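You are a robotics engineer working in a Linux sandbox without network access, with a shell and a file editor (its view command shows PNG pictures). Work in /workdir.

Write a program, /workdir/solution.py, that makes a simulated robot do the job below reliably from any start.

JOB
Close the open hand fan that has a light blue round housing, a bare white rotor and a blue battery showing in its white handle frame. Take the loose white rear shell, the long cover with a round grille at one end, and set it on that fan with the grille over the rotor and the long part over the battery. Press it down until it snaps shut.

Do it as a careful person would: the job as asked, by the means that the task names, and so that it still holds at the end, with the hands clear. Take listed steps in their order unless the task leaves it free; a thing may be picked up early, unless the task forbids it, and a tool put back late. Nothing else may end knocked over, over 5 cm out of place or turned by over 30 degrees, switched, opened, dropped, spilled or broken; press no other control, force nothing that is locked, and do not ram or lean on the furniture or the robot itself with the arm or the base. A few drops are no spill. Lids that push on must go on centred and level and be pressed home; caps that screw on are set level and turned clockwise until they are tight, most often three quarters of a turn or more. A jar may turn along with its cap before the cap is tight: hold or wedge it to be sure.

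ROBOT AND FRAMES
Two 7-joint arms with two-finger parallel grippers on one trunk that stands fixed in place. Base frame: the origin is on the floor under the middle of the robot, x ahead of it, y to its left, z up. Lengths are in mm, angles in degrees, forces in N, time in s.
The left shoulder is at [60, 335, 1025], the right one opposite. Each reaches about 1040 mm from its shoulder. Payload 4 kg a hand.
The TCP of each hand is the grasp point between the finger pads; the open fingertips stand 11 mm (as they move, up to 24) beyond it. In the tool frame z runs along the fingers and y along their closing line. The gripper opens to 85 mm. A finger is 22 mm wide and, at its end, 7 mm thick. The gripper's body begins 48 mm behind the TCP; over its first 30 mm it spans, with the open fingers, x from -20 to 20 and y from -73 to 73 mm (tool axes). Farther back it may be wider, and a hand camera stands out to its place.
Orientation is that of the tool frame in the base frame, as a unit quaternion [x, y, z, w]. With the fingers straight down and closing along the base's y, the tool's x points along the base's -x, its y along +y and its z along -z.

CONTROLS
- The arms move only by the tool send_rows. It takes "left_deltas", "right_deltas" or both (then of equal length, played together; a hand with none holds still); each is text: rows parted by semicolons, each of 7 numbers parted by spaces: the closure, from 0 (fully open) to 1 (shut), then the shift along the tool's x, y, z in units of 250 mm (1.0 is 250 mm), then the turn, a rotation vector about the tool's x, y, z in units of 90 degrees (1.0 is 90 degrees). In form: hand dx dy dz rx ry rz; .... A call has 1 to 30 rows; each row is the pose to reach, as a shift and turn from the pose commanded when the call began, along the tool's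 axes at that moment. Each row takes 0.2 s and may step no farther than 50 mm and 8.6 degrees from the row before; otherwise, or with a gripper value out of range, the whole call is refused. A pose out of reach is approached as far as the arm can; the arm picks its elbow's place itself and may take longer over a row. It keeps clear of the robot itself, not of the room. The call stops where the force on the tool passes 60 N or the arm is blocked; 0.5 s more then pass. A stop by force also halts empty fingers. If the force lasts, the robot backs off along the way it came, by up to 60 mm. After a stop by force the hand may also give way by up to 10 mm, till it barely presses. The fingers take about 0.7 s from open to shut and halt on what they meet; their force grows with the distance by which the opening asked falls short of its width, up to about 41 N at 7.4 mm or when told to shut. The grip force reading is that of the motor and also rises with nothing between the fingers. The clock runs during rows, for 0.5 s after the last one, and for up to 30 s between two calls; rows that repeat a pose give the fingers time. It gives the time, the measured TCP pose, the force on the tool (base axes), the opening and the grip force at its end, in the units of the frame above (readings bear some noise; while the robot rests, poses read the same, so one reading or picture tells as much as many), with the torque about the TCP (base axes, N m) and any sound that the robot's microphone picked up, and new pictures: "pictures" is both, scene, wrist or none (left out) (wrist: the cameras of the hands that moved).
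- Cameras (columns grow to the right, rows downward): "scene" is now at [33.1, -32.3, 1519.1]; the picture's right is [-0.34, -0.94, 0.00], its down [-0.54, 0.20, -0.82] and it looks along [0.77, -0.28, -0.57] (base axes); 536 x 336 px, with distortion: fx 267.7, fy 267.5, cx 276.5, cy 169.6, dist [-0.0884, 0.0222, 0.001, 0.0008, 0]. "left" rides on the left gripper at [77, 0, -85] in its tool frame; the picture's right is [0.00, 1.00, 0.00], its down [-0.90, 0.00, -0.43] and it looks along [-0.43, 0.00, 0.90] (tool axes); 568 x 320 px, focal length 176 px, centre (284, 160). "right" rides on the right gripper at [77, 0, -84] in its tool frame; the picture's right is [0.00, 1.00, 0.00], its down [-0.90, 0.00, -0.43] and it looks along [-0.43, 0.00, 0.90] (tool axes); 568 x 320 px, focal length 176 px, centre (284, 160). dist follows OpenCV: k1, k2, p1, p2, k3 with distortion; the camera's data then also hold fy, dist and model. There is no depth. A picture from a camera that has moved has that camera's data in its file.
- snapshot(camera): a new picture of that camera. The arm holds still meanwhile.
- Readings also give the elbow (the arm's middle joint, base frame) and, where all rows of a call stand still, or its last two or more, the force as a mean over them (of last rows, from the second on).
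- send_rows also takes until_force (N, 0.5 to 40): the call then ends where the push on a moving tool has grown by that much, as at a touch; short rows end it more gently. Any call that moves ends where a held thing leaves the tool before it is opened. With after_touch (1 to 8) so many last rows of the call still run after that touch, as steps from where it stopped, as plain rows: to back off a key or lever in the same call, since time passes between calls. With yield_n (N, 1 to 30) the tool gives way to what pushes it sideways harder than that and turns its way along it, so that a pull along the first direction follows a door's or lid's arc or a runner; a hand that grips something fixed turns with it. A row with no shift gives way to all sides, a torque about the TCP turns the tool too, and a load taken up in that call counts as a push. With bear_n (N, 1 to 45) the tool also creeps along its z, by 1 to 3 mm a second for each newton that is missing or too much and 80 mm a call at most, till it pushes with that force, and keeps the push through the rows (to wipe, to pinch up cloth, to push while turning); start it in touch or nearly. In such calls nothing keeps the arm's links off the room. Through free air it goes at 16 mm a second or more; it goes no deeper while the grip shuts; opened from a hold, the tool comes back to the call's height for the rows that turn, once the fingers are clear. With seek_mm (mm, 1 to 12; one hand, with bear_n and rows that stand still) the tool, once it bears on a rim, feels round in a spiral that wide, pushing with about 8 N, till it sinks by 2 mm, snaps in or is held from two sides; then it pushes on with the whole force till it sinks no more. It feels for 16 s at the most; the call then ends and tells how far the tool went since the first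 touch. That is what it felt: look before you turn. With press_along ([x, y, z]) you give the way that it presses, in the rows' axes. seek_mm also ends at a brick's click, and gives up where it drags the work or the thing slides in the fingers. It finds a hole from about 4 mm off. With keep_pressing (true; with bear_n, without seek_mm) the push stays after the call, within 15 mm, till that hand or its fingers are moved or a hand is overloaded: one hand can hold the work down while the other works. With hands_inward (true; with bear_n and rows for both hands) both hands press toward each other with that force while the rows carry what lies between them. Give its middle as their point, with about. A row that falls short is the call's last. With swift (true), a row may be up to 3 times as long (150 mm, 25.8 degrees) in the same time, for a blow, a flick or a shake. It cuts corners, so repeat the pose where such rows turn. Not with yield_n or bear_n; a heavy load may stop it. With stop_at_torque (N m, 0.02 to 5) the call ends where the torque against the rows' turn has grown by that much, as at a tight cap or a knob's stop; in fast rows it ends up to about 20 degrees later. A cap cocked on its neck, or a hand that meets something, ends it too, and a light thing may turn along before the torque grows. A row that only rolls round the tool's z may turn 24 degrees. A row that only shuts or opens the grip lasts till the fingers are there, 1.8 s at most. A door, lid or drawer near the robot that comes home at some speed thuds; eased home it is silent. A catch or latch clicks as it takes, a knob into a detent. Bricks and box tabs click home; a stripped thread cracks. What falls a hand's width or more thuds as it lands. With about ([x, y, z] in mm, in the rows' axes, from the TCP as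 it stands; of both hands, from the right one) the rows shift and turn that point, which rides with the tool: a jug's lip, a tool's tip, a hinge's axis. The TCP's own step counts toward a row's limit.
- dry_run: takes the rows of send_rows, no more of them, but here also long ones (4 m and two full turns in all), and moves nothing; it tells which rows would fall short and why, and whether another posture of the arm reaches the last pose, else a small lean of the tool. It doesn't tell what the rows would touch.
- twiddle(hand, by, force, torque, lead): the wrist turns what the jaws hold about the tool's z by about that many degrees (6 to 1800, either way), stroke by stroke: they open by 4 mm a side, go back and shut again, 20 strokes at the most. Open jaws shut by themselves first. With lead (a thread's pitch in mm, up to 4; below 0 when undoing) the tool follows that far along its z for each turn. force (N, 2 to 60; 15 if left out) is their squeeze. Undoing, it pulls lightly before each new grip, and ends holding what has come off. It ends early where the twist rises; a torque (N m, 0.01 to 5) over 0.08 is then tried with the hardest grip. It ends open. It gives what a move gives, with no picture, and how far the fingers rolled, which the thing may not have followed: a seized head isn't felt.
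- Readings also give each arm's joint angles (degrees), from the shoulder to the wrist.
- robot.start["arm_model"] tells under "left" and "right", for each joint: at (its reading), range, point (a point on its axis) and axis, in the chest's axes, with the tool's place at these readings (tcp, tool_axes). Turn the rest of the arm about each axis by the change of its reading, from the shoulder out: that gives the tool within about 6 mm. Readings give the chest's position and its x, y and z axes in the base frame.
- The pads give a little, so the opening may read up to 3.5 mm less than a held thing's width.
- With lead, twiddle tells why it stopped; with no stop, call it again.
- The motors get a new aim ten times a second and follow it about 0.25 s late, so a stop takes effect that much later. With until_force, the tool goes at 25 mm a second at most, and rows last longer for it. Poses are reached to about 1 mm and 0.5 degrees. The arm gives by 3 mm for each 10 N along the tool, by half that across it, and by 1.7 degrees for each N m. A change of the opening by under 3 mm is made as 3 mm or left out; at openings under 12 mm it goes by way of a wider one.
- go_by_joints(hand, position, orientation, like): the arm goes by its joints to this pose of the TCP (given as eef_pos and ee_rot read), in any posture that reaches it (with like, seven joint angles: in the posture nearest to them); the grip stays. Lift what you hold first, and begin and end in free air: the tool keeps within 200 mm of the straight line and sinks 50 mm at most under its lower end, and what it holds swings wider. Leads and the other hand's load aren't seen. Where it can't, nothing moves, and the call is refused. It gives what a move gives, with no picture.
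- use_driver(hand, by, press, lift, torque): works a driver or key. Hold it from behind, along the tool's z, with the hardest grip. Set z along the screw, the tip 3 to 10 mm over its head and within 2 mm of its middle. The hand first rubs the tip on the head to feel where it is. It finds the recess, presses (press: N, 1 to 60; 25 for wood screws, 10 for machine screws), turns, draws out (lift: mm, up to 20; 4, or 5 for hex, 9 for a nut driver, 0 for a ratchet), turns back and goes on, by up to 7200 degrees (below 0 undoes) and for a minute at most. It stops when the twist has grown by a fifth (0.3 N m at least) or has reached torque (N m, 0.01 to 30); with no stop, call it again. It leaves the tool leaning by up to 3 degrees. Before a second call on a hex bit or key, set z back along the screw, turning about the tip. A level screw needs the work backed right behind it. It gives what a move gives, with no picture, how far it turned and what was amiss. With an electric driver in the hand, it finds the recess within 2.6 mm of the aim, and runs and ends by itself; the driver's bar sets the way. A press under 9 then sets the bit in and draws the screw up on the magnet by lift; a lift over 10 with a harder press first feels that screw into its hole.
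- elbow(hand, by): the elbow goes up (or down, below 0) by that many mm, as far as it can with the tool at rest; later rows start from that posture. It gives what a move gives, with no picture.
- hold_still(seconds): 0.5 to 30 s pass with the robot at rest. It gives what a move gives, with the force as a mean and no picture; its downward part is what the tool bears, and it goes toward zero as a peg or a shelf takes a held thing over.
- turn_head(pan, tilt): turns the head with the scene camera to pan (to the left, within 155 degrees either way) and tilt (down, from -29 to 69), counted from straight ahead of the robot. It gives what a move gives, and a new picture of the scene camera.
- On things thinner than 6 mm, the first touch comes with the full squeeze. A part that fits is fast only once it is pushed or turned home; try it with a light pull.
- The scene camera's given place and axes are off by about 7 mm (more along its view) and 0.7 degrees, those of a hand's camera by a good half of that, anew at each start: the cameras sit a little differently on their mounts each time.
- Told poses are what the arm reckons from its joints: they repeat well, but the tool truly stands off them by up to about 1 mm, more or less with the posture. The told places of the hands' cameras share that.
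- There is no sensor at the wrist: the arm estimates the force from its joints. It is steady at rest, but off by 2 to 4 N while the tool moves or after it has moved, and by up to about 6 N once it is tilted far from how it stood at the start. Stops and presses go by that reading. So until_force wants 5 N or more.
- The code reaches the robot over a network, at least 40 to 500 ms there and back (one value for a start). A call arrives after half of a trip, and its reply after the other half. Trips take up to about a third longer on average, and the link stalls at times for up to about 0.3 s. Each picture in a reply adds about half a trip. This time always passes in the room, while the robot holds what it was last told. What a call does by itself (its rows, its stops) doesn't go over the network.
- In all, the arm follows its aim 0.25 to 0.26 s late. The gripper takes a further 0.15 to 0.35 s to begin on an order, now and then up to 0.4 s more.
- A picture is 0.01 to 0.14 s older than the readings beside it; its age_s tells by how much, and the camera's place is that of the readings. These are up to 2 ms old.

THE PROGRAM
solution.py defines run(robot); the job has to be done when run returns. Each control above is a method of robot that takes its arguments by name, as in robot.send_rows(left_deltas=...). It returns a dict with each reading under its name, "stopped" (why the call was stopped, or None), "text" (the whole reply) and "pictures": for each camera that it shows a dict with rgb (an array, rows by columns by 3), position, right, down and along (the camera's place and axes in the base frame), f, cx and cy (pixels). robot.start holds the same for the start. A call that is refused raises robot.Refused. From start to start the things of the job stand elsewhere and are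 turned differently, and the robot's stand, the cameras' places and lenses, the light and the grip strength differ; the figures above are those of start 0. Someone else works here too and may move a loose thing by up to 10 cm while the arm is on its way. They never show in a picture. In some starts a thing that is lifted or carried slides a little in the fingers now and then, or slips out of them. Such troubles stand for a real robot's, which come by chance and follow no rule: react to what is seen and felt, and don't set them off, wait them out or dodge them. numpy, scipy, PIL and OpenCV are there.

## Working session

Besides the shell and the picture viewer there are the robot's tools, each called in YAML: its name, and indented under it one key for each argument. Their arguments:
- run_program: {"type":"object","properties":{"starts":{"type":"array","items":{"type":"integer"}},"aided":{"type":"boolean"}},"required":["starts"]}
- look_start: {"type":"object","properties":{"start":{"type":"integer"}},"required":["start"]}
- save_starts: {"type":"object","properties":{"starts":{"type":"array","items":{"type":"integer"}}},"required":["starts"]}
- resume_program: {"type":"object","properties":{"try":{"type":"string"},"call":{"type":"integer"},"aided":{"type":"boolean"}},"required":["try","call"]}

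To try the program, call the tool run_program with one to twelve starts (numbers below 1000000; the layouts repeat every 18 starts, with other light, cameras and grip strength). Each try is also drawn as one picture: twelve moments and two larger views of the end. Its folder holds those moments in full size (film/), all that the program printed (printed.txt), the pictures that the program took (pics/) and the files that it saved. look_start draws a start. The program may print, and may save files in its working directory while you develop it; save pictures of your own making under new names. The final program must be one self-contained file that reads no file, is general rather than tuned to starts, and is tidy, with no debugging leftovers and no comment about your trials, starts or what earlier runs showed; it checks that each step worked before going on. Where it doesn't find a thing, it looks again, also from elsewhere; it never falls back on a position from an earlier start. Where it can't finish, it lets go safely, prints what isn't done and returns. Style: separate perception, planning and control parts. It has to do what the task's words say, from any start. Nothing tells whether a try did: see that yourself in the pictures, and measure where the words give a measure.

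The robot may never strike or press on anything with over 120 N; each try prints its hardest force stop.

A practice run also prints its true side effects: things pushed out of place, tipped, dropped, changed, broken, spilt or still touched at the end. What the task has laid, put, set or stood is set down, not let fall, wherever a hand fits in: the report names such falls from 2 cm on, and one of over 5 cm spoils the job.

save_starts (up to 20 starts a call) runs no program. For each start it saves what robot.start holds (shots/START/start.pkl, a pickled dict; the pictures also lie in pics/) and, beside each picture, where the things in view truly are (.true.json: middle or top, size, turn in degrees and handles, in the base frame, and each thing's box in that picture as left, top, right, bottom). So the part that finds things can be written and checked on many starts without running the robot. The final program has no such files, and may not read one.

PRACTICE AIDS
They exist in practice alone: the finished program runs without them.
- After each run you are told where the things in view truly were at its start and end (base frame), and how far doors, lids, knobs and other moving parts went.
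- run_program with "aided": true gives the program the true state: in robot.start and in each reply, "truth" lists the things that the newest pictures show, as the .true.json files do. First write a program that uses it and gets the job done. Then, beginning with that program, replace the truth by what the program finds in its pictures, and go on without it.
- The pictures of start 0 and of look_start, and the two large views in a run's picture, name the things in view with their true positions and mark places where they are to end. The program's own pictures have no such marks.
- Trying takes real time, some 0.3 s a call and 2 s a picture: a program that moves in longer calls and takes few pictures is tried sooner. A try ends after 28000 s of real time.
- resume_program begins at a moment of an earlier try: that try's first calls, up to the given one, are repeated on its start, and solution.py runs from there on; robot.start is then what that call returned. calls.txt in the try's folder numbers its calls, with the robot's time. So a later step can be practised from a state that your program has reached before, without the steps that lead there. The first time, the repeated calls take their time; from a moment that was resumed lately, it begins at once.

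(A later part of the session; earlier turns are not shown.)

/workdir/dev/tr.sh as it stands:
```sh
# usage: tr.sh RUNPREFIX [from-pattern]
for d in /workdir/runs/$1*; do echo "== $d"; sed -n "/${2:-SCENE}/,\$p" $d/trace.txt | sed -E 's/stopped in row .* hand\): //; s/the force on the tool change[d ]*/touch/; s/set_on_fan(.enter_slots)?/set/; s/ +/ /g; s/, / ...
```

```bash
cd /workdir; for s in 113 114 118; do echo == $s; sh dev/tr.sh 038_start$s | grep -E " set|FIT pick| pick r" | cut -c1-170 | sed 's/frame//; s/shell\[/[/' ; done
```

```text
== 113
 18.5 pick r [821. -74. 917.4] F [ 0.4 -3. 1.3] o 85.1 0.0 
FIT pick.measure shell [782.5 120.2 775.3 0.5 -6. 0.1] 0.84 
 27.1 pick r [771.9 115.5 799.3] F [ 0.8 -1.5 2.9] o 85.1 0.1 
FIT pick shell [783.1 119.9 774.1 0.2 -6.5 0.1] 0.84 
 30.4 pick r [-48.1 191.4 -7.1 0.1 1.6 -1.7] F [-0.1 -1.4 5.4] o 55.5 13.7 
 32.8 pick r [-40.7 190.6 47.3 0.2 1.7 -1.8] F [ 0.9 -1.4 1.6] o 55.5 13.4 
FIT pick shell [783.3 119. 829.4 -0.3 -6.3 0.1] 0.85 [ 0.1 -0.3 -0.9 -0.2 -0.4 -0.7]
 36.9 set.hover r [ 0.2 0.8 41.7 0.1 -0.1 0.2] F [ 0.9 -2.2 2. ] o 55.5 14.0 
FIT set.hover shell [834.4 -67. 831. 2.8 -13.8 3.2] 0.81 [ 2.8 1.7 -0.2 3.4 -6. 0.5]
FIT set.hover fan [836.8 -69.7 789.5 2.1 -7.7 -0.2] 0.94 [-0.3 -0.1 -0. -0. 0. -0.1]
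 39.3 set.hover r [ 0. 0.4 30.3 0.1 -0.1 0.1] F [-2.1 -1.3 0.5] o 59.2 23.8 
FIT set.hover shell [832.3 -69.5 820.2 2.6 -7.7 -0.1] 0.85 [-0.4 -0.2 0.7 0.1 0.1 0.4]
FIT set.hover fan [837. -69.5 789.4 2. -7.7 -0.2] 0.94 [ 0.2 0.1 -0.1 0. -0. -0.1]
 41.9 set r [-0.3 2.1 20.2 -4.2 -0.2 -0.1] F [ 0. -1.8 1.5] o 59.6 33.9 
FIT set shell [834.2 -67.3 809.3 2.1 -7.9 -4.3] 0.88 [ 0.2 0.2 -0.1 0.1 -0. 0.1]
 44.1 set r [-0.2 3.3 19.9 -3.6 0.4 0.1] F [ 0.1 -2.3 0.8] o 59.6 33.8 
 50.2 set r [ 0.4 -1.4 9. -0.1 0.2 -0.1] F [ 1.3 -3.8 4.3] o 59.6 34.1 
FIT set shell [837.4 -70.5 798.1 1.4 -8. -0.2] 0.68 [ 1.1 0.5 -0.4 -0. -0.5 -0.5]
 54.7 set r [ 1.2 -0.5 27.9 -0.1 -0.6 -0.7] F [-0.8 -1.7 2.1] o 59.6 33.7 
 56.0 set.hover r [ 0. 0.5 41.9 0. -0.1 -0.2] F [-0.2 -1.5 1.9] o 59.6 33.2 
FIT set.hover shell [831.6 -69.2 830.7 2.2 -7.3 -0.3] 0.79 [ 0.2 -0. -0.2 -0.1 0.5 0.5]
FIT set.hover fan [837. -70.7 789.4 0.2 -7.7 0.1] 0.92 [-0.1 -1.2 -0. -0. 0. -1.7]
 58.2 set.hover r [-0.2 -0.4 30.3 -0.4 -0.1 0.2] F [ 0.5 -1.2 1.7] o 59.6 34.3 
FIT set.hover shell [832.7 -71.2 819.4 0.5 -7.7 -0.4] 0.87 [ 0. -0.1 -0. -0.1 0.1 0. ]
FIT set.hover fan [837.8 -70.6 789.5 0.2 -7.7 0.1] 0.91 [ 0.9 0.1 0. -0. 0. -0. ]
 60.7 set r [ 0.6 3.1 20. -3.8 0.2 -0.2] F [-0.1 -0.7 2.1] o 59.6 33.8 
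FIT set shell [835.8 -67.5 809.3 -0. -7.4 -3.7] 0.91 [ 0. 0.1 -0.1 0. 0. 0. ]
 62.9 set r [-0.2 2.8 19.7 -3.8 -0.2 0.2] F [ 0.5 -1.8 2.6] o 59.6 33.4 
 69.2 set r [ 0.2 -1.2 7.9 -0.4 0.2 -0. ] F [ 0.1 -1.5 1.7] o 59.6 33.8 
FIT set shell [836.9 -71.7 797.6 0.2 -7.6 -0.2] 0.79 [-0. 0.1 0.2 0.1 -0.1 0. ]
 72.3 set r [-2.2 -0.7 3.7 -0.2 -0. -0. ] F [ 0.1 -2. 3.8] o 59.6 33.5 
 74.2 set r [821.9 -75.9 820.1] F [ 0. -2. 3.7] o 75.1 0.1 
 76.4 set r [821.5 -75.7 865.4] F [-0.3 -2. 1.4] o 75.1 0.0 
== 114
 14.0 pick r [822.1 -74.5 918.2] F [-2.6 -0.7 1.2] o 85.2 0.0 
FIT pick.measure shell [785. 120.2 776.2 0.1 -6. 0.1] 0.99 
 20.1 pick r [773.9 116. 800.2] F [-1.2 -0.5 2. ] o 85.2 0.0 
FIT pick shell [785. 120.2 776.2 -0.1 -6.4 0.1] 0.88 
 22.5 pick r [-48.9 191.8 -6.7 -0.1 1.2 -1.8] F [-1.5 0.1 4.2] o 55.6 14.0 
 25.0 pick r [-40.9 191.2 49.3 0.2 1.2 -1.8] F [-3.3 1.5 1.7] o 55.6 12.3 
FIT pick shell [785.2 119.6 833.3 -0.8 -6.6 0.1] 0.92 [-0.2 -0.2 -0.7 -0.2 -0.1 -0.7]
 28.2 set.hover r [ 0.8 -0.2 41.3 -0. 0.3 0.1] F [-1.5 0.5 0.8] o 56.0 12.5 
FIT set.hover shell [833.7 -70.2 832.3 2. -7.4 -0.2] 0.88 [ 0.2 0. -0.1 0. -0.1 0.1]
FIT set.hover fan [838.5 -70. 791.3 1.6 -7.7 -0.2] 0.98 [ 0.3 -0. 0. -0. -0. -0.2]
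 29.6 set.hover r [-0. 0.6 29.8 -0. -0.2 0.5] F [-1. 0.8 1.6] o 58.8 20.1 
FIT set.hover shell [834.2 -69.5 821.3 2.2 -7.7 -0.2] 0.87 [-0.2 -0.1 0.4 0.1 0.1 0.2]
FIT set.hover fan [838.5 -70.2 791.3 1.6 -7.7 -0.2] 0.93 [-0. -0.1 -0. -0. -0. -0. ]
 31.2 set r [ 0.1 2.7 19.8 -3.6 0. -0.3] F [-0.8 -0.1 1.3] o 59.6 28.8 
FIT set shell [836. -67.4 810.9 1.5 -7.6 -3.8] 0.89 [ 0.1 0. 0. -0.1 0. 0.2]
 32.5 set r [-0.4 3.1 19.9 -4.3 0.1 0. ] F [-1.5 0.2 0.9] o 59.6 28.9 
 38.3 set r [ 0.2 -0.8 8.8 0.3 -0. 0. ] F [ 0.5 -0.4 3.9] o 59.6 29.1 
FIT set shell [837.5 -71. 800.1 1.6 -7.7 0.1] 0.9 [-0. -0. 0. 0. -0. -0.]
 40.2 set r [ 0.7 -0.5 28.4 0.4 -0.1 0. ] F [-1.6 2.8 1.8] o 59.6 28.4 
 41.1 set.hover r [-0.3 -0.3 41.5 -0.2 -0. 0. ] F [-0.2 1.1 1.4] o 59.6 28.8 
FIT set.hover shell [832.6 -70.5 832.3 1.6 -7.7 -0.4] 0.93 [-0. 0. -0. -0. -0. -0.]
FIT set.hover fan [838.5 -71.5 791.3 0.6 -7.7 -0. ] 0.96 [-0. -1.4 0. -0. 0. -1. ]
 42.6 set.hover r [-0.3 0.6 30.7 -0.2 -0.1 0.1] F [-2.2 -0.1 1.9] o 59.6 28.9 
FIT set.hover shell [834.1 -71. 821.6 0.6 -7.8 -0.3] 0.88 [-0. -0. 0. 0. -0. -0.]
FIT set.hover fan [838.7 -71.4 791.3 0.5 -7.7 -0. ] 0.94 [ 0.2 0.2 0. -0. 0. -0.1]
 44.2 set r [ 0.5 2.5 20.5 -3.9 0. -0.2] F [-2. 0.2 3.9] o 59.6 28.9 
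FIT set shell [836.4 -68.9 811.7 0.3 -7.6 -4. ] 0.89 [ 0. -0. -0. -0. 0. 0.]
 45.5 set r [-0.5 2.9 19.8 -3.9 0.1 -0.2] F [-2.1 -0.3 3.4] o 59.6 28.9 
 51.2 set r [-0.1 -0.7 6.9 0.1 -0. 0.4] F [-2.1 0.2 2.8] o 59.6 28.7 
FIT set shell [837.7 -72. 798.1 0.9 -7.7 -0. ] 0.88 [0. 0.1 0. 0. 0. 0.1]
 53.5 set r [-1.8 -0.6 3.5 0.1 -0.1 0.3] F [-1.2 0.6 3.2] o 59.6 28.6 
 55.1 set r [824.4 -76.1 817.8] F [-1.5 0.5 1.8] o 75.2 0.1 
 56.9 set r [824.4 -76. 863.2] F [-1.3 1.9 1.6] o 75.2 0.1 
== 118
 15.5 pick r [819.7 -73.6 920.7] F [ 1.1 -1.4 -0.2] o 85.3 0.1 
FIT pick.measure shell [783.5 120.8 775.1 0.1 -6. 0.2] 0.99 
 22.7 pick r [772.5 116.4 798. ] F [ 1.4 -3. 3.2] o 85.3 0.1 
FIT pick shell [783.6 120.3 775. -0. -6.3 0.2] 0.85 
 25.5 pick r [-49.2 190.8 -6.8 0.1 1.2 -1.9] F [ 2. -2.7 2.9] o 55.8 14.3 
 27.6 pick r [-42. 192. 48.9 -0. 1.6 -1.8] F [ 1.9 -1.1 -1.7] o 55.8 12.1 
FIT pick shell [783.3 122.2 831.6 1.9 -9.2 1.4] 0.86 [-0.1 0.7 -0.7 1.7 -3.2 1.9]
 31.1 set.hover r [ 0.5 -0.7 41.6 -0. -0.1 0.2] F [ 2.3 -0.3 -1.7] o 55.8 12.4 
FIT set.hover shell [834.4 -68.9 830.9 3.1 -9.8 0.6] 0.8 [ 1.8 0.8 -0.6 1. -2.1 1. ]
FIT set.hover fan [836.9 -69.5 789.9 1.8 -7.6 -0.1] 0.9 [-0.6 -0.5 0. -0. 0. -0.1]
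 32.8 set.hover r [ 0.1 0.7 30.4 -0.2 -0.3 -0.1] F [ 1.7 -0.4 -2.3] o 58.8 20.8 
FIT set.hover shell [833.4 -68.7 820.4 1.7 -7.7 -0.3] 0.81 [0.5 0.1 0.3 0. 0.1 0.1]
FIT set.hover fan [837.1 -69.2 789.9 1.8 -7.6 -0.1] 0.89 [ 0.2 0.3 -0. -0. -0. 0.1]
 34.9 set r [ 0.5 2.3 20.5 -3.8 0.1 -0.2] F [ 2.8 -1.7 -0.6] o 59.2 30.3 
FIT set shell [834.9 -66.8 810.3 1.8 -7.5 -3.9] 0.91 [ 0.1 0.1 -0. 0.1 -0. 0.1]
 36.6 set r [-0.1 2.8 20.2 -3.8 0.1 -0. ] F [ 2.3 -1.1 -0.9] o 59.2 31.1 
 42.5 set r [-0.5 -1.1 8.9 -0.2 0.1 0.6] F [ 1.9 -2.5 2.5] o 59.2 31.1 
FIT set shell [835.4 -70.3 798.6 2.2 -7.6 -0.4] 0.76 [-0.1 -0. 0. -0. -0.1 -0.1]
 44.7 set r [ 0.1 -0.6 27.7 -0.4 -0.3 0.2] F [ 2. -2.2 -0.2] o 59.2 30.4 
 45.9 set.hover r [-0.2 -0. 42.3 0.1 0.1 0.1] F [ 1.2 -1.3 1. ] o 59.2 30.7 
FIT set.hover shell [831.4 -69.3 831.7 2. -7.3 -0.1] 0.81 [ 0. -0. -0.1 -0.1 0.1 0.1]
FIT set.hover fan [837.6 -70.3 790. 1. -7.6 -0. ] 0.86 [ 0.5 -1.1 0. -0. 0. -0.8]
 47.8 set.hover r [-0.1 -0.5 29.6 -0.1 -0.1 -0.1] F [ 1.7 -1. -0.3] o 59.2 30.9 
FIT set.hover shell [833.6 -70.8 819.3 0.9 -7.7 -0.1] 0.82 [ 0. -0. 0. 0.1 0. 0. ]
FIT set.hover fan [837.6 -70.6 789.9 0.9 -7.6 -0. ] 0.91 [-0. -0.3 -0. -0. -0. -0.1]
 49.7 set r [ 0. 3.3 20.9 -3.8 0.1 -0.1] F [ 1.7 -2.1 1.7] o 59.2 30.5 
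FIT set shell [834.8 -67.3 810.7 0.8 -7.5 -3.9] 0.9 [ 0. -0. 0. -0. 0. 0.]
 51.4 set r [-0.2 3.5 19.9 -3.7 0.1 -0.1] F [ 2. -1.9 0.9] o 59.2 31.0 
 57.3 set r [-0.1 -1.2 8.9 -0.4 0.1 0.5] F [ 1.9 -1.4 2.5] o 59.2 30.7 
FIT set shell [836.2 -71.7 798.8 1.2 -7.7 -0.4] 0.76 [-0.1 0. 0. 0.1 -0.2 -0.2]
 59.5 set r [ 0.2 -0.7 27.7 -0.5 -0.4 0.1] F [ 0.9 -2. -0.5] o 59.2 30.2 
 60.7 set.hover r [-0.5 -0.2 42. 0.2 0.2 0. ] F [ 1.1 -3.1 -1.6] o 59.2 30.6 
FIT set.hover shell [825.5 -73.9 825.1 2.9 -10.5 1.3] 0.8 [-6.8 -3. -5.5 1.4 -3. 2. ]
FIT set.hover fan [837.3 -72. 789.9 -0.2 -7.6 0.1] 0.92 [-0.3 -1.5 0. -0. 0. -1.1]
 63.9 set.hover r [ 0.2 -0.2 29.6 0. -0.1 0. ] F [ 0.7 -1.6 -0.5] o 59.2 30.9 
FIT set.hover shell [833. -72.4 819.5 -0.1 -7.6 0.1] 0.81 [-0.6 -0.1 0.3 -0. 0. 0. ]
FIT set.hover fan [837.2 -72.2 789.9 -0.2 -7.6 0.1] 0.81 [-0. -0.1 0.1 -0. 0. -0. ]
 66.1 set r [ 0.2 2.8 20.8 -4.2 -0.2 -0.1] F [ 1.5 -0.3 2.1] o 59.2 30.9 
FIT set shell [834.6 -69.3 810.7 -0.2 -7.7 -4. ] 0.85 [-0.1 0. 0.1 0.1 0. 0.1]
 67.7 set r [-0.3 2.9 19.2 -3.9 0.3 -0. ] F [ 1. -0.2 1.7] o 59.2 30.8 
 73.6 set r [ 0. -0.6 7.9 0.1 0.1 0.1] F [ 0. -0.7 0.1] o 59.2 30.8 
FIT set shell [831.6 -75.6 799.6 1.1 -4.9 -0.1] 0.71 [-4.4 -2.8 2.5 -0.2 2.6 1.2]
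 77.7 set r [-6.3 -3. 6.8 -0. 2.5 1.2] F [ 0.1 -2.2 -0.1] o 59.2 30.8 
 79.4 set r [830.5 -72.2 824.1] F [-0.1 -1.3 0.4] o 75.1 0.1 
 81.4 set r [830.6 -72.1 869.1] F [ 0.9 -0.1 0.8] o 75.1 0.0 
```

```bash
cd /workdir && ls -la . dev | head -80 && wc -l dev/main.py && cmp dev/main.py dev/cand036.py && echo same
```

```text
.:
total 72
drwxr-xr-x   7 agent agent  4096 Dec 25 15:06 .
drwxr-xr-x  22 root  root   4096 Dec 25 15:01 ..
drwxr-xr-x   2 agent agent  4096 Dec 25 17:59 dev
drwxr-xr-x   2 agent agent  4096 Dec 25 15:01 pics
drwxr-xr-x 108 agent agent  4096 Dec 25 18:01 runs
drwxr-xr-x  20 agent agent  4096 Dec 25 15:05 shots
-rw-r--r--   1 agent agent 43056 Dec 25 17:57 solution.py
drwxr-xr-x   3 agent agent  4096 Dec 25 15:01 start0

dev:
total 12440
drwxr-xr-x 2 agent agent    4096 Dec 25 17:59 .
drwxr-xr-x 7 agent agent    4096 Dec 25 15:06 ..
-rw-r--r-- 1 agent agent 1120896 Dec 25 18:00 a.png
-rw-r--r-- 1 agent agent 1835925 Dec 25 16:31 b.png
-rw-r--r-- 1 agent agent     153 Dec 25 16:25 build.sh
-rw-r--r-- 1 agent agent    8902 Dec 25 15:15 bundle.pkl
-rw-r--r-- 1 agent agent    8548 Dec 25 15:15 bundle.py
-rw-r--r-- 1 agent agent   39055 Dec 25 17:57 cand036.py
-rw-r--r-- 1 agent agent   10442 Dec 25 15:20 core.py
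-rw-r--r-- 1 agent agent    2511 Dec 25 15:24 ctl.py
-rw-r--r-- 1 agent agent     689 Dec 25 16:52 dbg.py
-rw-r--r-- 1 agent agent    1267 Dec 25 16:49 ds.py
-rw-r--r-- 1 agent agent     334 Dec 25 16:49 ds2.py
-rw-r--r-- 1 agent agent    1198 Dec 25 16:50 ds3.py
-rw-r--r-- 1 agent agent    2196 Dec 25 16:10 exp10.py
-rw-r--r-- 1 agent agent     850 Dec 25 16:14 exp11.py
-rw-r--r-- 1 agent agent    3876 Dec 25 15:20 exp3.py
-rw-r--r-- 1 agent agent    3030 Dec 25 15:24 exp4.py
-rw-r--r-- 1 agent agent    3155 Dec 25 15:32 exp5.py
-rw-r--r-- 1 agent agent    1381 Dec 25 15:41 exp6.py
-rw-r--r-- 1 agent agent    1464 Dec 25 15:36 exp7.py
-rw-r--r-- 1 agent agent    1054 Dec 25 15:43 exp8.py
-rw-r--r-- 1 agent agent    2701 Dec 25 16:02 exp9.py
-rw-r--r-- 1 agent agent     985 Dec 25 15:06 explore1.py
-rw-r--r-- 1 agent agent    2666 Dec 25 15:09 explore2.py
-rw-r--r-- 1 agent agent    1544 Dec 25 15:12 geom.py
-rw-r--r-- 1 agent agent    1224 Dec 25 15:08 kin.py
-rw-r--r-- 1 agent agent    1658 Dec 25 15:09 lib.py
-rw-r--r-- 1 agent agent   39055 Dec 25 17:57 main.py
-rw-r--r-- 1 agent agent    1137 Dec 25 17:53 ov.py
-rw-r--r-- 1 agent agent    1073 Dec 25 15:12 ov1.py
-rw-r--r-- 1 agent agent     953 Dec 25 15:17 ov2.py
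-rw-r--r-- 1 agent agent    5819 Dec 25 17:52 p1.py
-rw-r--r-- 1 agent agent   15410 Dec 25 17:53 p2.py
-rw-r--r-- 1 agent agent   17826 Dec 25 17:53 p3.py
-rw-r--r-- 1 agent agent    1941 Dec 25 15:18 padtest.py
-rw-r--r-- 1 agent agent    1700 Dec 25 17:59 rp.py
-rw-r--r-- 1 agent agent 3007939 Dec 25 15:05 scenes0.png
-rw-r--r-- 1 agent agent 3161209 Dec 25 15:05 scenes1.png
-rw-r--r-- 1 agent agent 3231835 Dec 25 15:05 scenes2.png
-rw-r--r-- 1 agent agent     482 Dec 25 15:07 sheet.py
-rw-r--r-- 1 agent agent    1265 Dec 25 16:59 sm.py
-rw-r--r-- 1 agent agent    1351 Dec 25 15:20 t1.py
-rw-r--r-- 1 agent agent     583 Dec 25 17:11 t10.py
-rw-r--r-- 1 agent agent     627 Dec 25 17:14 t11.py
-rw-r--r-- 1 agent agent     769 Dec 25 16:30 t12.py
-rw-r--r-- 1 agent agent     461 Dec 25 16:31 t13.py
-rw-r--r-- 1 agent agent     405 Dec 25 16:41 t14.py
-rw-r--r-- 1 agent agent    1980 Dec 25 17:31 t15.py
-rw-r--r-- 1 agent agent     964 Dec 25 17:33 t16.py
-rw-r--r-- 1 agent agent     282 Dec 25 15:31 t2.py
-rw-r--r-- 1 agent agent     370 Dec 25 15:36 t3.py
-rw-r--r-- 1 agent agent     510 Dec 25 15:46 t4.py
-rw-r--r-- 1 agent agent     283 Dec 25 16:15 t5.py
-rw-r--r-- 1 agent agent     289 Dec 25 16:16 t6.py
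-rw-r--r-- 1 agent agent     917 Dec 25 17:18 t7.py
-rw-r--r-- 1 agent agent     601 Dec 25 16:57 t8.py
-rw-r--r-- 1 agent agent     209 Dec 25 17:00 t9.py
-rw-r--r-- 1 agent agent    4001 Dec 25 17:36 tail.py
-rw-r--r-- 1 agent agent     285 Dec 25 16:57 tr.sh
-rw-r--r-- 1 agent agent     467 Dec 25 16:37 x1.py
-rw-r--r-- 1 agent agent    1726 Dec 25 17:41 x2.py
-rw-r--r-- 1 agent agent     769 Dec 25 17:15 x3.py
862 dev/main.py
same
```

```bash
cd /workdir && sed -n 1,420p dev/main.py
```

```text
"""Closes the open hand fan: sets the loose rear shell on it and presses it until it snaps shut.

Lengths are in mm, angles in degrees, forces in N; poses are 4x4 matrices in the base frame.
The frame of the fan or the shell has its origin on the axis of the round head, level with the
seam between the two; x runs from tail to head and z points to the grille. When the fan is shut,
the two frames coincide.
"""
import itertools
from dataclasses import dataclass, field, replace

import cv2
import numpy as np
from scipy.ndimage import gaussian_filter, map_coordinates
from scipy.spatial.transform import Rotation


# ======================================================================== geometry

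def frame(shift=(0, 0, 0), turn=None):
    pose = np.eye(4)
    pose[:3, 3] = shift
    if turn is not None:
        pose[:3, :3] = turn.as_matrix()
    return pose


def shifted(x=0.0, y=0.0, z=0.0):
    return frame((x, y, z))


def turned(axis, degrees):
    return frame(turn=Rotation.from_euler(axis, degrees, degrees=True))


def from_twist(twist):
    """The pose for a twist: a shift and a rotation vector."""
    return frame(twist[:3], Rotation.from_rotvec(twist[3:6], degrees=True))


def to_twist(pose):
    return np.r_[pose[:3, 3], Rotation.from_matrix(pose[:3, :3]).as_rotvec(degrees=True)]


def inverse(pose):
    return np.linalg.inv(pose)


def carry(pose, points):
    """The points (n x 3) moved by a pose, or by each of a stack of poses."""
    return np.asarray(points, float) @ np.swapaxes(pose[..., :3, :3], -1, -2) + pose[..., None, :3, 3]


def heading(pose):
    return np.degrees(np.arctan2(pose[1, 0], pose[0, 0]))


def distance(pose, other):
    return np.linalg.norm(pose[..., :3, 3] - other[..., :3, 3], axis=-1)


def lattice(xs, ys, zs):
    return np.stack(np.meshgrid(xs, ys, zs, indexing='ij'), axis=-1).reshape(-1, 3).astype(float)


def line(start, end, count=20):
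    return np.linspace(start, end, count)


def arc(radius, z, first=0.0, last=360.0, count=64):
    angles = np.radians(np.linspace(first, last, count, endpoint=False))
    return np.c_[radius * np.cos(angles), radius * np.sin(angles), np.full(count, z)]


def bar(first_x, last_x, half_profile):
    """The corners of a prism along x whose profile, given as (y, z), is mirrored about y = 0."""
    return np.array([(x, side * y, z) for x in (first_x, last_x)
                     for y, z in half_profile for side in (1, -1)], float)


def cylinder(radius, bottom, top):
    return np.vstack([arc(radius, bottom), arc(radius, top)])


# ======================================================================== models of parts and hand

@dataclass
class Shape:
    """What a thing looks like. Solids and screens are convex and given by their corners."""
    solids: list = field(default_factory=list)   # bodies whose outlines are matched
    screens: list = field(default_factory=list)  # bodies that only hide edges
    creases: list = field(default_factory=list)  # further edges, seen bright on their right
    marks: list = field(default_factory=list)    # (colour, points); the first one leads the search
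    ground: str = 'bench'                        # behind its outline: the 'bench' or 'any' darker thing
    height: float = 0.0                          # of the origin over the bench, at rest
    tilt: float = 0.0                            # head up, at rest
    rolls: tuple = (0,)                          # about its length, at rest
    play: float = 0.0                            # by how much tilt and roll may differ from these

    def moved(self, pose):
        return replace(self, **{name: [carry(pose, points) for points in getattr(self, name)]
                                for name in ('solids', 'screens', 'creases')})

    def resting(self, x, y, bench, yaw):
        return shifted(x, y, bench + self.height) @ turned('z', yaw) @ turned('y', -self.tilt)

    def rests_at(self, pose, bench):
        return abs(pose[2, 3] - bench - self.height) < 12 + 2 * self.play

    def settled(self, pose):
        """The pose with the tilt that the shape has at rest, where that is known."""
        return pose if self.play else self.resting(*pose[:2, 3], pose[2, 3] - self.height, heading(pose))


def surroundings(head_z, handle_z):
    """Points just outside a part, where the bench shows."""
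    return np.vstack([arc(39, head_z, -130, 150, 14),
                      lattice(np.linspace(-125, -50, 6), (-25, 25), [handle_z])])


SHELL = Shape(
    solids=[np.vstack([cylinder(30.0, 32.9, 33.6), cylinder(29.3, 0.0, 1.0)]),
            bar(-124.3, -20, [(17, 0), (17, 7), (14.9, 9.5), (12.8, 12)]),
            bar(-130.2, -120, [(10.4, 0), (10.4, 12.3)])],
    screens=[bar(-3, 3, [(31.5, -15), (31.5, 14)])],
    marks=[('pale', np.vstack([arc(8, 33, count=4), arc(27, 33, count=14)])),
           ('pale', lattice(np.linspace(-122, -40, 7), (-12, 0, 12), [11])),
           ('bare', surroundings(22, 6))],
    height=13.6, tilt=6.25)
SHELL_IN_HAND = replace(SHELL, ground='any', creases=[arc(30.0, 33.6, 365, 0), arc(29.5, 12, 158, 204, 12)])
LEANING_SHELL = replace(SHELL_IN_HAND, height=30, rolls=(0, -25, 25), play=6)
FAN = Shape(
    solids=[cylinder(29.35, -25.5, 0.0), cylinder(27.0, 0.0, 3.6),
            bar(-130.2, -20, [(17, 0), (17, -8.8), (11.5, -12.8)])],
    screens=[cylinder(21.0, 4, 17.4), bar(-127, -52, [(9, 0), (4, 9)])],
    marks=[('azure', lattice(np.linspace(-113, -58, 7), (-4, 4), [2])),
           ('pale', np.vstack([arc(5, 15, count=4), arc(14, 12, count=8)])),
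           ('pale', arc(26, 2, count=14)),
           ('bare', surroundings(-8, -4))],
    height=28.9, tilt=7.3)
COVERED = Shape(  # the fan with the shell lying loosely on it
    solids=[solid + (0, 0, 2.5) for solid in SHELL.solids] + FAN.solids,
    height=FAN.height, tilt=FAN.tilt)


def pad_shape(opening):
    """The edges of the open finger pads, in the tool's frame."""
    edges = []
    for side in (1, -1):
        y = side * opening / 2
        for edge in (line((-11, y, -20), (-11, y, 7)), line((-8, y, 11), (8, y, 11), 12),
                     line((11, y + side * 1.3, 8), (11, y + side * 1.3, -22))):
            edges.append(edge[::-side])
    return Shape(creases=edges)


def finger_solids(opening):
    inner = opening / 2
    profile = ((inner, 24), (inner + 8, 24), (inner, -30), (inner + 25, -30))
    return [np.array([(x, side * y, z) for x in (-11.5, 11.5) for y, z in profile]) for side in (1, -1)]


# ======================================================================== perception

def ramp(values, low, high):
    return np.clip((values - low) / (high - low), 0, 1)


class View:
    """A hand camera's picture, with the tool's pose and the opening when it was taken.

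    Its colours tell the battery (azure), white plastic (pale) and the green bench (bare) apart; its
    grounds rise from a white part to what lies behind it.
    """

    def __init__(self, camera, picture, tool, opening):
        self.camera, self.tool, self.opening = camera, tool, opening
        red, green, blue = np.moveaxis(picture['rgb'].astype(np.float32), 2, 0)
        greenness = gaussian_filter((green - 0.65 * red - 0.35 * blue) / (green + 15), 1.0)
        redness = red / (green + 25)
        azure = gaussian_filter(ramp(blue - red, 75, 125), 0.7)
        self.luma = gaussian_filter(0.299 * red + 0.587 * green + 0.114 * blue, 0.5)
        self.grounds = {'bench': greenness,
                        'any': gaussian_filter(np.maximum(0.5 - 0.5 * redness, 0), 1.0)}
        self.colours = {'azure': azure,
                        'pale': gaussian_filter(ramp(redness, 0.55, 0.72) * ramp(redness, 1.15, 1.0), 0.7),
                        'bare': ramp(greenness, 0.10, 0.20) * (1 - azure)}
        self.focal = picture['f']
        self.centre = np.array([picture['cx'], picture['cy']]) - 0.5
        self.size = np.array(self.luma.shape[::-1])

    @property
    def to_camera(self):
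        return self.camera.tool_in_camera @ inverse(self.tool)

    def project(self, points):
        return points[..., :2] / np.maximum(points[..., 2:], 1.0) * self.focal + self.centre

    def shows(self, pixels, border=3):
        return np.all((pixels > border) & (pixels < self.size - 1 - border), axis=-1)

    def sample(self, image, pixels):
        return map_coordinates(image, [pixels[..., 1], pixels[..., 0]], order=1, mode='nearest')

    def colour_at(self, colour, points):
        """How much of the colour is seen at these points of the base frame, from 0 to 1."""
        pixels = self.project(carry(self.to_camera, points))
        return self.sample(self.colours[colour], pixels) * self.shows(pixels, 0)

    def sight(self, in_front=()):
        """What a fit needs: the view, its transform and the regions that fingers and solids hide."""
        solids = [carry(self.tool, finger) for finger in finger_solids(self.opening)] + list(in_front)
        regions = [self.project(carry(self.to_camera, solid)) for solid in solids]
        return self, self.to_camera, [pixels[hull_order(pixels)] for pixels in regions]


class Camera:
    """A hand camera. It finds its own place on the hand from the open finger pads."""

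    def __init__(self, picture, tool, opening):
        axes = np.column_stack([picture['right'], picture['down'], picture['along']])
        self.told = inverse(frame(picture['position'], Rotation.from_matrix(axes))) @ tool
        self.tool_in_camera = self.told
        self.pad_views = []
        self.view(picture, tool, opening)

    def view(self, picture, tool, opening):
        view = View(self, picture, tool, opening)
        if opening > 84 and len(self.pad_views) < 4:
            self.pad_views.append(view)
            self.calibrate()
        return view

    def calibrate(self):
        first = self.pad_views[0]
        pads = pad_shape(first.opening)
        points, normals, _ = visible_edges(pads, first, self.told)
        shifts = lattice(*[np.arange(-13.5, 14, 1.5)] * 3)
        pixels = first.project(carry(self.told, points)[None] + shifts[:, None])
        shade = np.log(gaussian_filter(np.mean([view.luma for view in self.pad_views], axis=0), 0.8) + 20)
        contrast = first.sample(shade, pixels - 1.2 * normals) - first.sample(shade, pixels + 1.2 * normals)
        guess = frame(shifts[np.clip(contrast, 0, 0.35).mean(axis=1).argmax()]) @ self.told
        self.tool_in_camera = fit_shape(pads, guess, [(view, np.eye(4), ()) for view in self.pad_views],
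                                        (6, 6, 6, 0.15, 0.15, 0.15), (3, 2, 2), prior=self.told).pose


def hull_order(pixels):
    return cv2.convexHull(pixels.astype(np.float32), returnPoints=False)[:, 0]


def within(hull, pixels, margin):
    """Which pixels lie in the convex polygon, widened by the margin."""
    sides = np.roll(hull, -1, axis=0) - hull
    normals = np.c_[sides[:, 1], -sides[:, 0]]
    normals /= np.linalg.norm(normals, axis=1)[:, None] + 1e-9
    return (pixels @ normals.T - np.sum(hull * normals, axis=1)).max(axis=1) < margin


def visible_edges(shape, view, in_camera, hidden=()):
    """Points on the shape's edges, their normals in the picture and which are on its outline."""
    def project(points):
        return view.project(carry(in_camera, points))

    rims = [solid[hull_order(project(solid))] for solid in shape.solids]
    screens = [project(screen)[hull_order(project(screen))] for screen in shape.screens]
    chains = [(np.vstack([rim, rim[:1]]), screens + [project(rest) for rest in rims if rest is not rim], hidden)
              for rim in rims] + [(crease, (), ()) for crease in shape.creases]
    points, normals, on_outline = [], [], []
    for index, (chain, own_parts, other_things) in enumerate(chains):
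        steps = np.diff(project(chain), axis=0)
        lengths = np.linalg.norm(steps, axis=1) + 1e-9
        along = np.r_[0, np.cumsum(lengths)]
        at = np.linspace(0, along[-1], int(np.clip(along[-1] / 2.5, 4, 400)) + 2)[1:-1]
        piece = np.searchsorted(along, at) - 1
        share = ((at - along[piece]) / lengths[piece])[:, None]
        found = chain[piece] * (1 - share) + chain[piece + 1] * share
        pixels = project(found)
        keep = view.shows(pixels) & (carry(in_camera, found)[:, 2] > 20)
        for hulls, margin in ((own_parts, 0.5), (other_things, 2.5)):
            for hull in hulls:
                keep &= ~within(hull, pixels, margin)
        points.append(found[keep])
        normals.append((steps[piece, ::-1] * (1, -1) / lengths[piece, None])[keep])
        on_outline.append(np.full(keep.sum(), index < len(rims)))
    return np.vstack(points), np.vstack(normals), np.concatenate(on_outline)


def find_edges(view, pixels, normals, on_outline, reach, ground):
    """Offsets along the normals to the nearest edges, and which were found.

    An edge is a step from bright to dark; on an outline, the ground has to lie beyond it. A wide
    search for an outline goes by colour alone, which is coarser but blind to the part's inner lines.
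    """
    steps = np.arange(-reach - 1, reach + 1.01, 0.25)
    rays = pixels[:, None] + steps[None, :, None] * normals[:, None]
    across = normals[:, None, ::-1] * (0.7, -0.7)
    profile = sum(view.sample(view.luma, rays + k * across) for k in (-1, 0, 1)) / 3
    if reach > 3:
        profile[on_outline] = -300 * view.sample(view.grounds[ground], rays[on_outline])
    drop, steps, rays = profile[:, :-4] - profile[:, 4:], steps[2:-2], rays[:, 2:-2]
    inner = view.sample(view.grounds[ground], rays - 2.0 * normals[:, None])
    outer = view.sample(view.grounds[ground], rays + 3.0 * normals[:, None])
    trust = np.where(on_outline[:, None], ramp(outer - inner, 0, 0.1), 1.0)
    score = drop * trust * np.exp(-0.5 * (steps / reach) ** 2)
    rows, last = np.arange(len(pixels)), len(steps) - 3
    best = np.clip(score.argmax(axis=1), 2, last)
    for _ in range(3):
        climb = np.argmax([drop[rows, best + k] for k in (-1, 0, 1)], axis=0) - 1
        best = np.clip(best + climb, 2, last)
    before, peak, after = (drop[rows, best + k] for k in (-2, 0, 2))
    bend = np.minimum(before - 2 * peak + after, -1e-6)
    offsets = steps[best] + np.clip(0.25 * (before - after) / bend, -0.5, 0.5)
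    return offsets, (score.max(axis=1) > 6) & (np.abs(offsets) < reach)


@dataclass
class Fit:
    pose: np.ndarray
    support: float  # the share of the expected edges that is seen, in the view that shows least


def best_of(fits):
    return max(fits, key=lambda fit: fit.support)


def fit_shape(shape, guess, sights, spread, reaches=(8, 4, 2, 2), prior=None):
    """Moves the pose until the shape's edges lie on those of the pictures.

    Spread is the pose's uncertainty about the prior, as a twist; reaches are the search widths in
    pixels, round by round. A seventh unknown takes up the bloom of bright edges.
    """
    prior = guess if prior is None else prior
    state = np.r_[to_twist(inverse(prior) @ guess), 0.2]
    mean = np.r_[np.zeros(6), 0.2]
    stiffness = np.diag(1.0 / np.r_[spread, 0.15] ** 2)
    for reach in reaches:
        pose = prior @ from_twist(state)
        nudged = [prior @ from_twist(state + 0.01 * unit) for unit in np.eye(7)[:6]]
        slopes, misses, found = [], [], []
        for view, to_camera, hidden in sights:
            points, normals, on_outline = visible_edges(shape, view, to_camera @ pose, hidden)
            pixels = view.project(carry(to_camera @ pose, points))
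            moves = [np.sum((view.project(carry(to_camera @ other, points)) - pixels) * normals,
                            axis=1) / 0.01 for other in nudged]
            offsets, seen = find_edges(view, pixels, normals, on_outline, reach, shape.ground)
            slopes.append(np.column_stack(moves + [np.ones(len(points))]))
            misses.append(offsets - state[6])
            found.append(seen)
        breaks = np.cumsum([len(part) for part in found])[:-1]
        slopes, misses, found = np.vstack(slopes), np.concatenate(misses), np.concatenate(found)
        step = np.zeros(7)
        for softness in np.geomspace(reach / 2, reach / 7, 12):
            weights = found / (1 + ((slopes @ step - misses) / softness) ** 2) / 0.6 ** 2
            normal = slopes.T @ (slopes * weights[:, None]) + stiffness
            step = np.linalg.solve(normal, slopes.T @ (weights * misses) + stiffness @ (mean - state))
        state += step
    matched = found & (np.abs(slopes @ step - misses) < 1.2)
    support = min(part.sum() / max(len(part), 30) for part in np.split(matched, breaks))
    return Fit(prior @ from_twist(state), support)


def likeness(shape, poses, views):
    """How well the colours in the views suit the shape at each of the poses, from 0 to 1."""
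    scores = [np.mean([view.colour_at(colour, carry(poses, points)) for view in views], axis=(0, -1))
              for colour, points in shape.marks]
    return np.prod(scores, axis=0) ** (1 / len(scores))


def polish(shape, pose, views):
    """The most alike pose nearby, by ever finer shifts and turns about the middle."""
    scales = (1, 1, 1, shape.play / 6, shape.play / 12, 0.7)
    moves = np.array(list(itertools.product(*[(0, -scale, scale) if scale else (0,) for scale in scales])))
    for size in (5, 5, 3, 3, 1.5, 1.5, 0.8):
        poses = pose @ shifted(-50) @ np.array([from_twist(size * move) for move in moves]) @ shifted(50)
        pose = poses[likeness(shape, poses, views).argmax()]
    return pose


def search(shape, views, levels):
    """Poses at which the shape seems to lie on one of these levels, the most alike first."""
    colour, points = shape.marks[0]
    anchor = points.mean(axis=0)
    height = carry(shape.resting(0, 0, 0, 0), [anchor])[0, 2]
    places = lattice(np.arange(400, 1100, 8), np.arange(-700, 700, 8), np.asarray(levels) + height)
    places = places[np.mean([view.colour_at(colour, places) for view in views], axis=0) > 0.6]
    turns = np.array([shape.resting(0, 0, -shape.height, yaw) @ turned('x', roll) @ frame(-anchor)
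                      for yaw in range(0, 360, 10) for roll in shape.rolls])
    poses = np.tile(turns, (len(places), 1, 1))
    poses[:, :3, 3] += np.repeat(places, len(turns), axis=0)
    scores = likeness(shape, poses, views)
    found = []
    while len(found) < 4 and np.any(scores > 0.5):
        best = poses[scores.argmax()]
        scores[distance(poses, best) < 60] = 0
        found.append(polish(shape, best, views))
    return sorted(found, key=lambda pose: -likeness(shape, pose, views))


def find(shape, views, levels):
    """The poses of the things in the views that match the shape in both colour and outline."""
    sights = [view.sight() for view in views]
    spread = (5, 5, 5, 1 + shape.play, 1 + shape.play, 4)
    fits = [best_of(fit_shape(shape, pose, sights, spread, (reach, 3, 2, 2)) for reach in (3, 6))
            for pose in search(shape, views, levels)]
    return [fit.pose for fit in fits if fit.support > 0.6 and likeness(shape, fit.pose, views) > 0.78]


def find_nearest(shape, views, bench, place):
    """The pose of the match on the bench that lies nearest to a place, or None."""
    poses = [pose for pose in find(shape, views, [bench]) if shape.rests_at(pose, bench)]
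    return min(poses, key=lambda pose: distance(pose, place), default=None)


def follow_up(shape, pose, sights, spread):
    """The best fit near the pose where the shape was last seen.

    The long edges still match a part that has moved along its length, so a middling fit has to
    stand comparison with fits from further along.
    """
    about_middle = [shifted(-30) @ turned('z', turn) @ shifted(30) for turn in (0, -4, 4)]
    near = best_of(fit_shape(shape, pose @ turn, sights, spread, prior=pose) for turn in about_middle)
```

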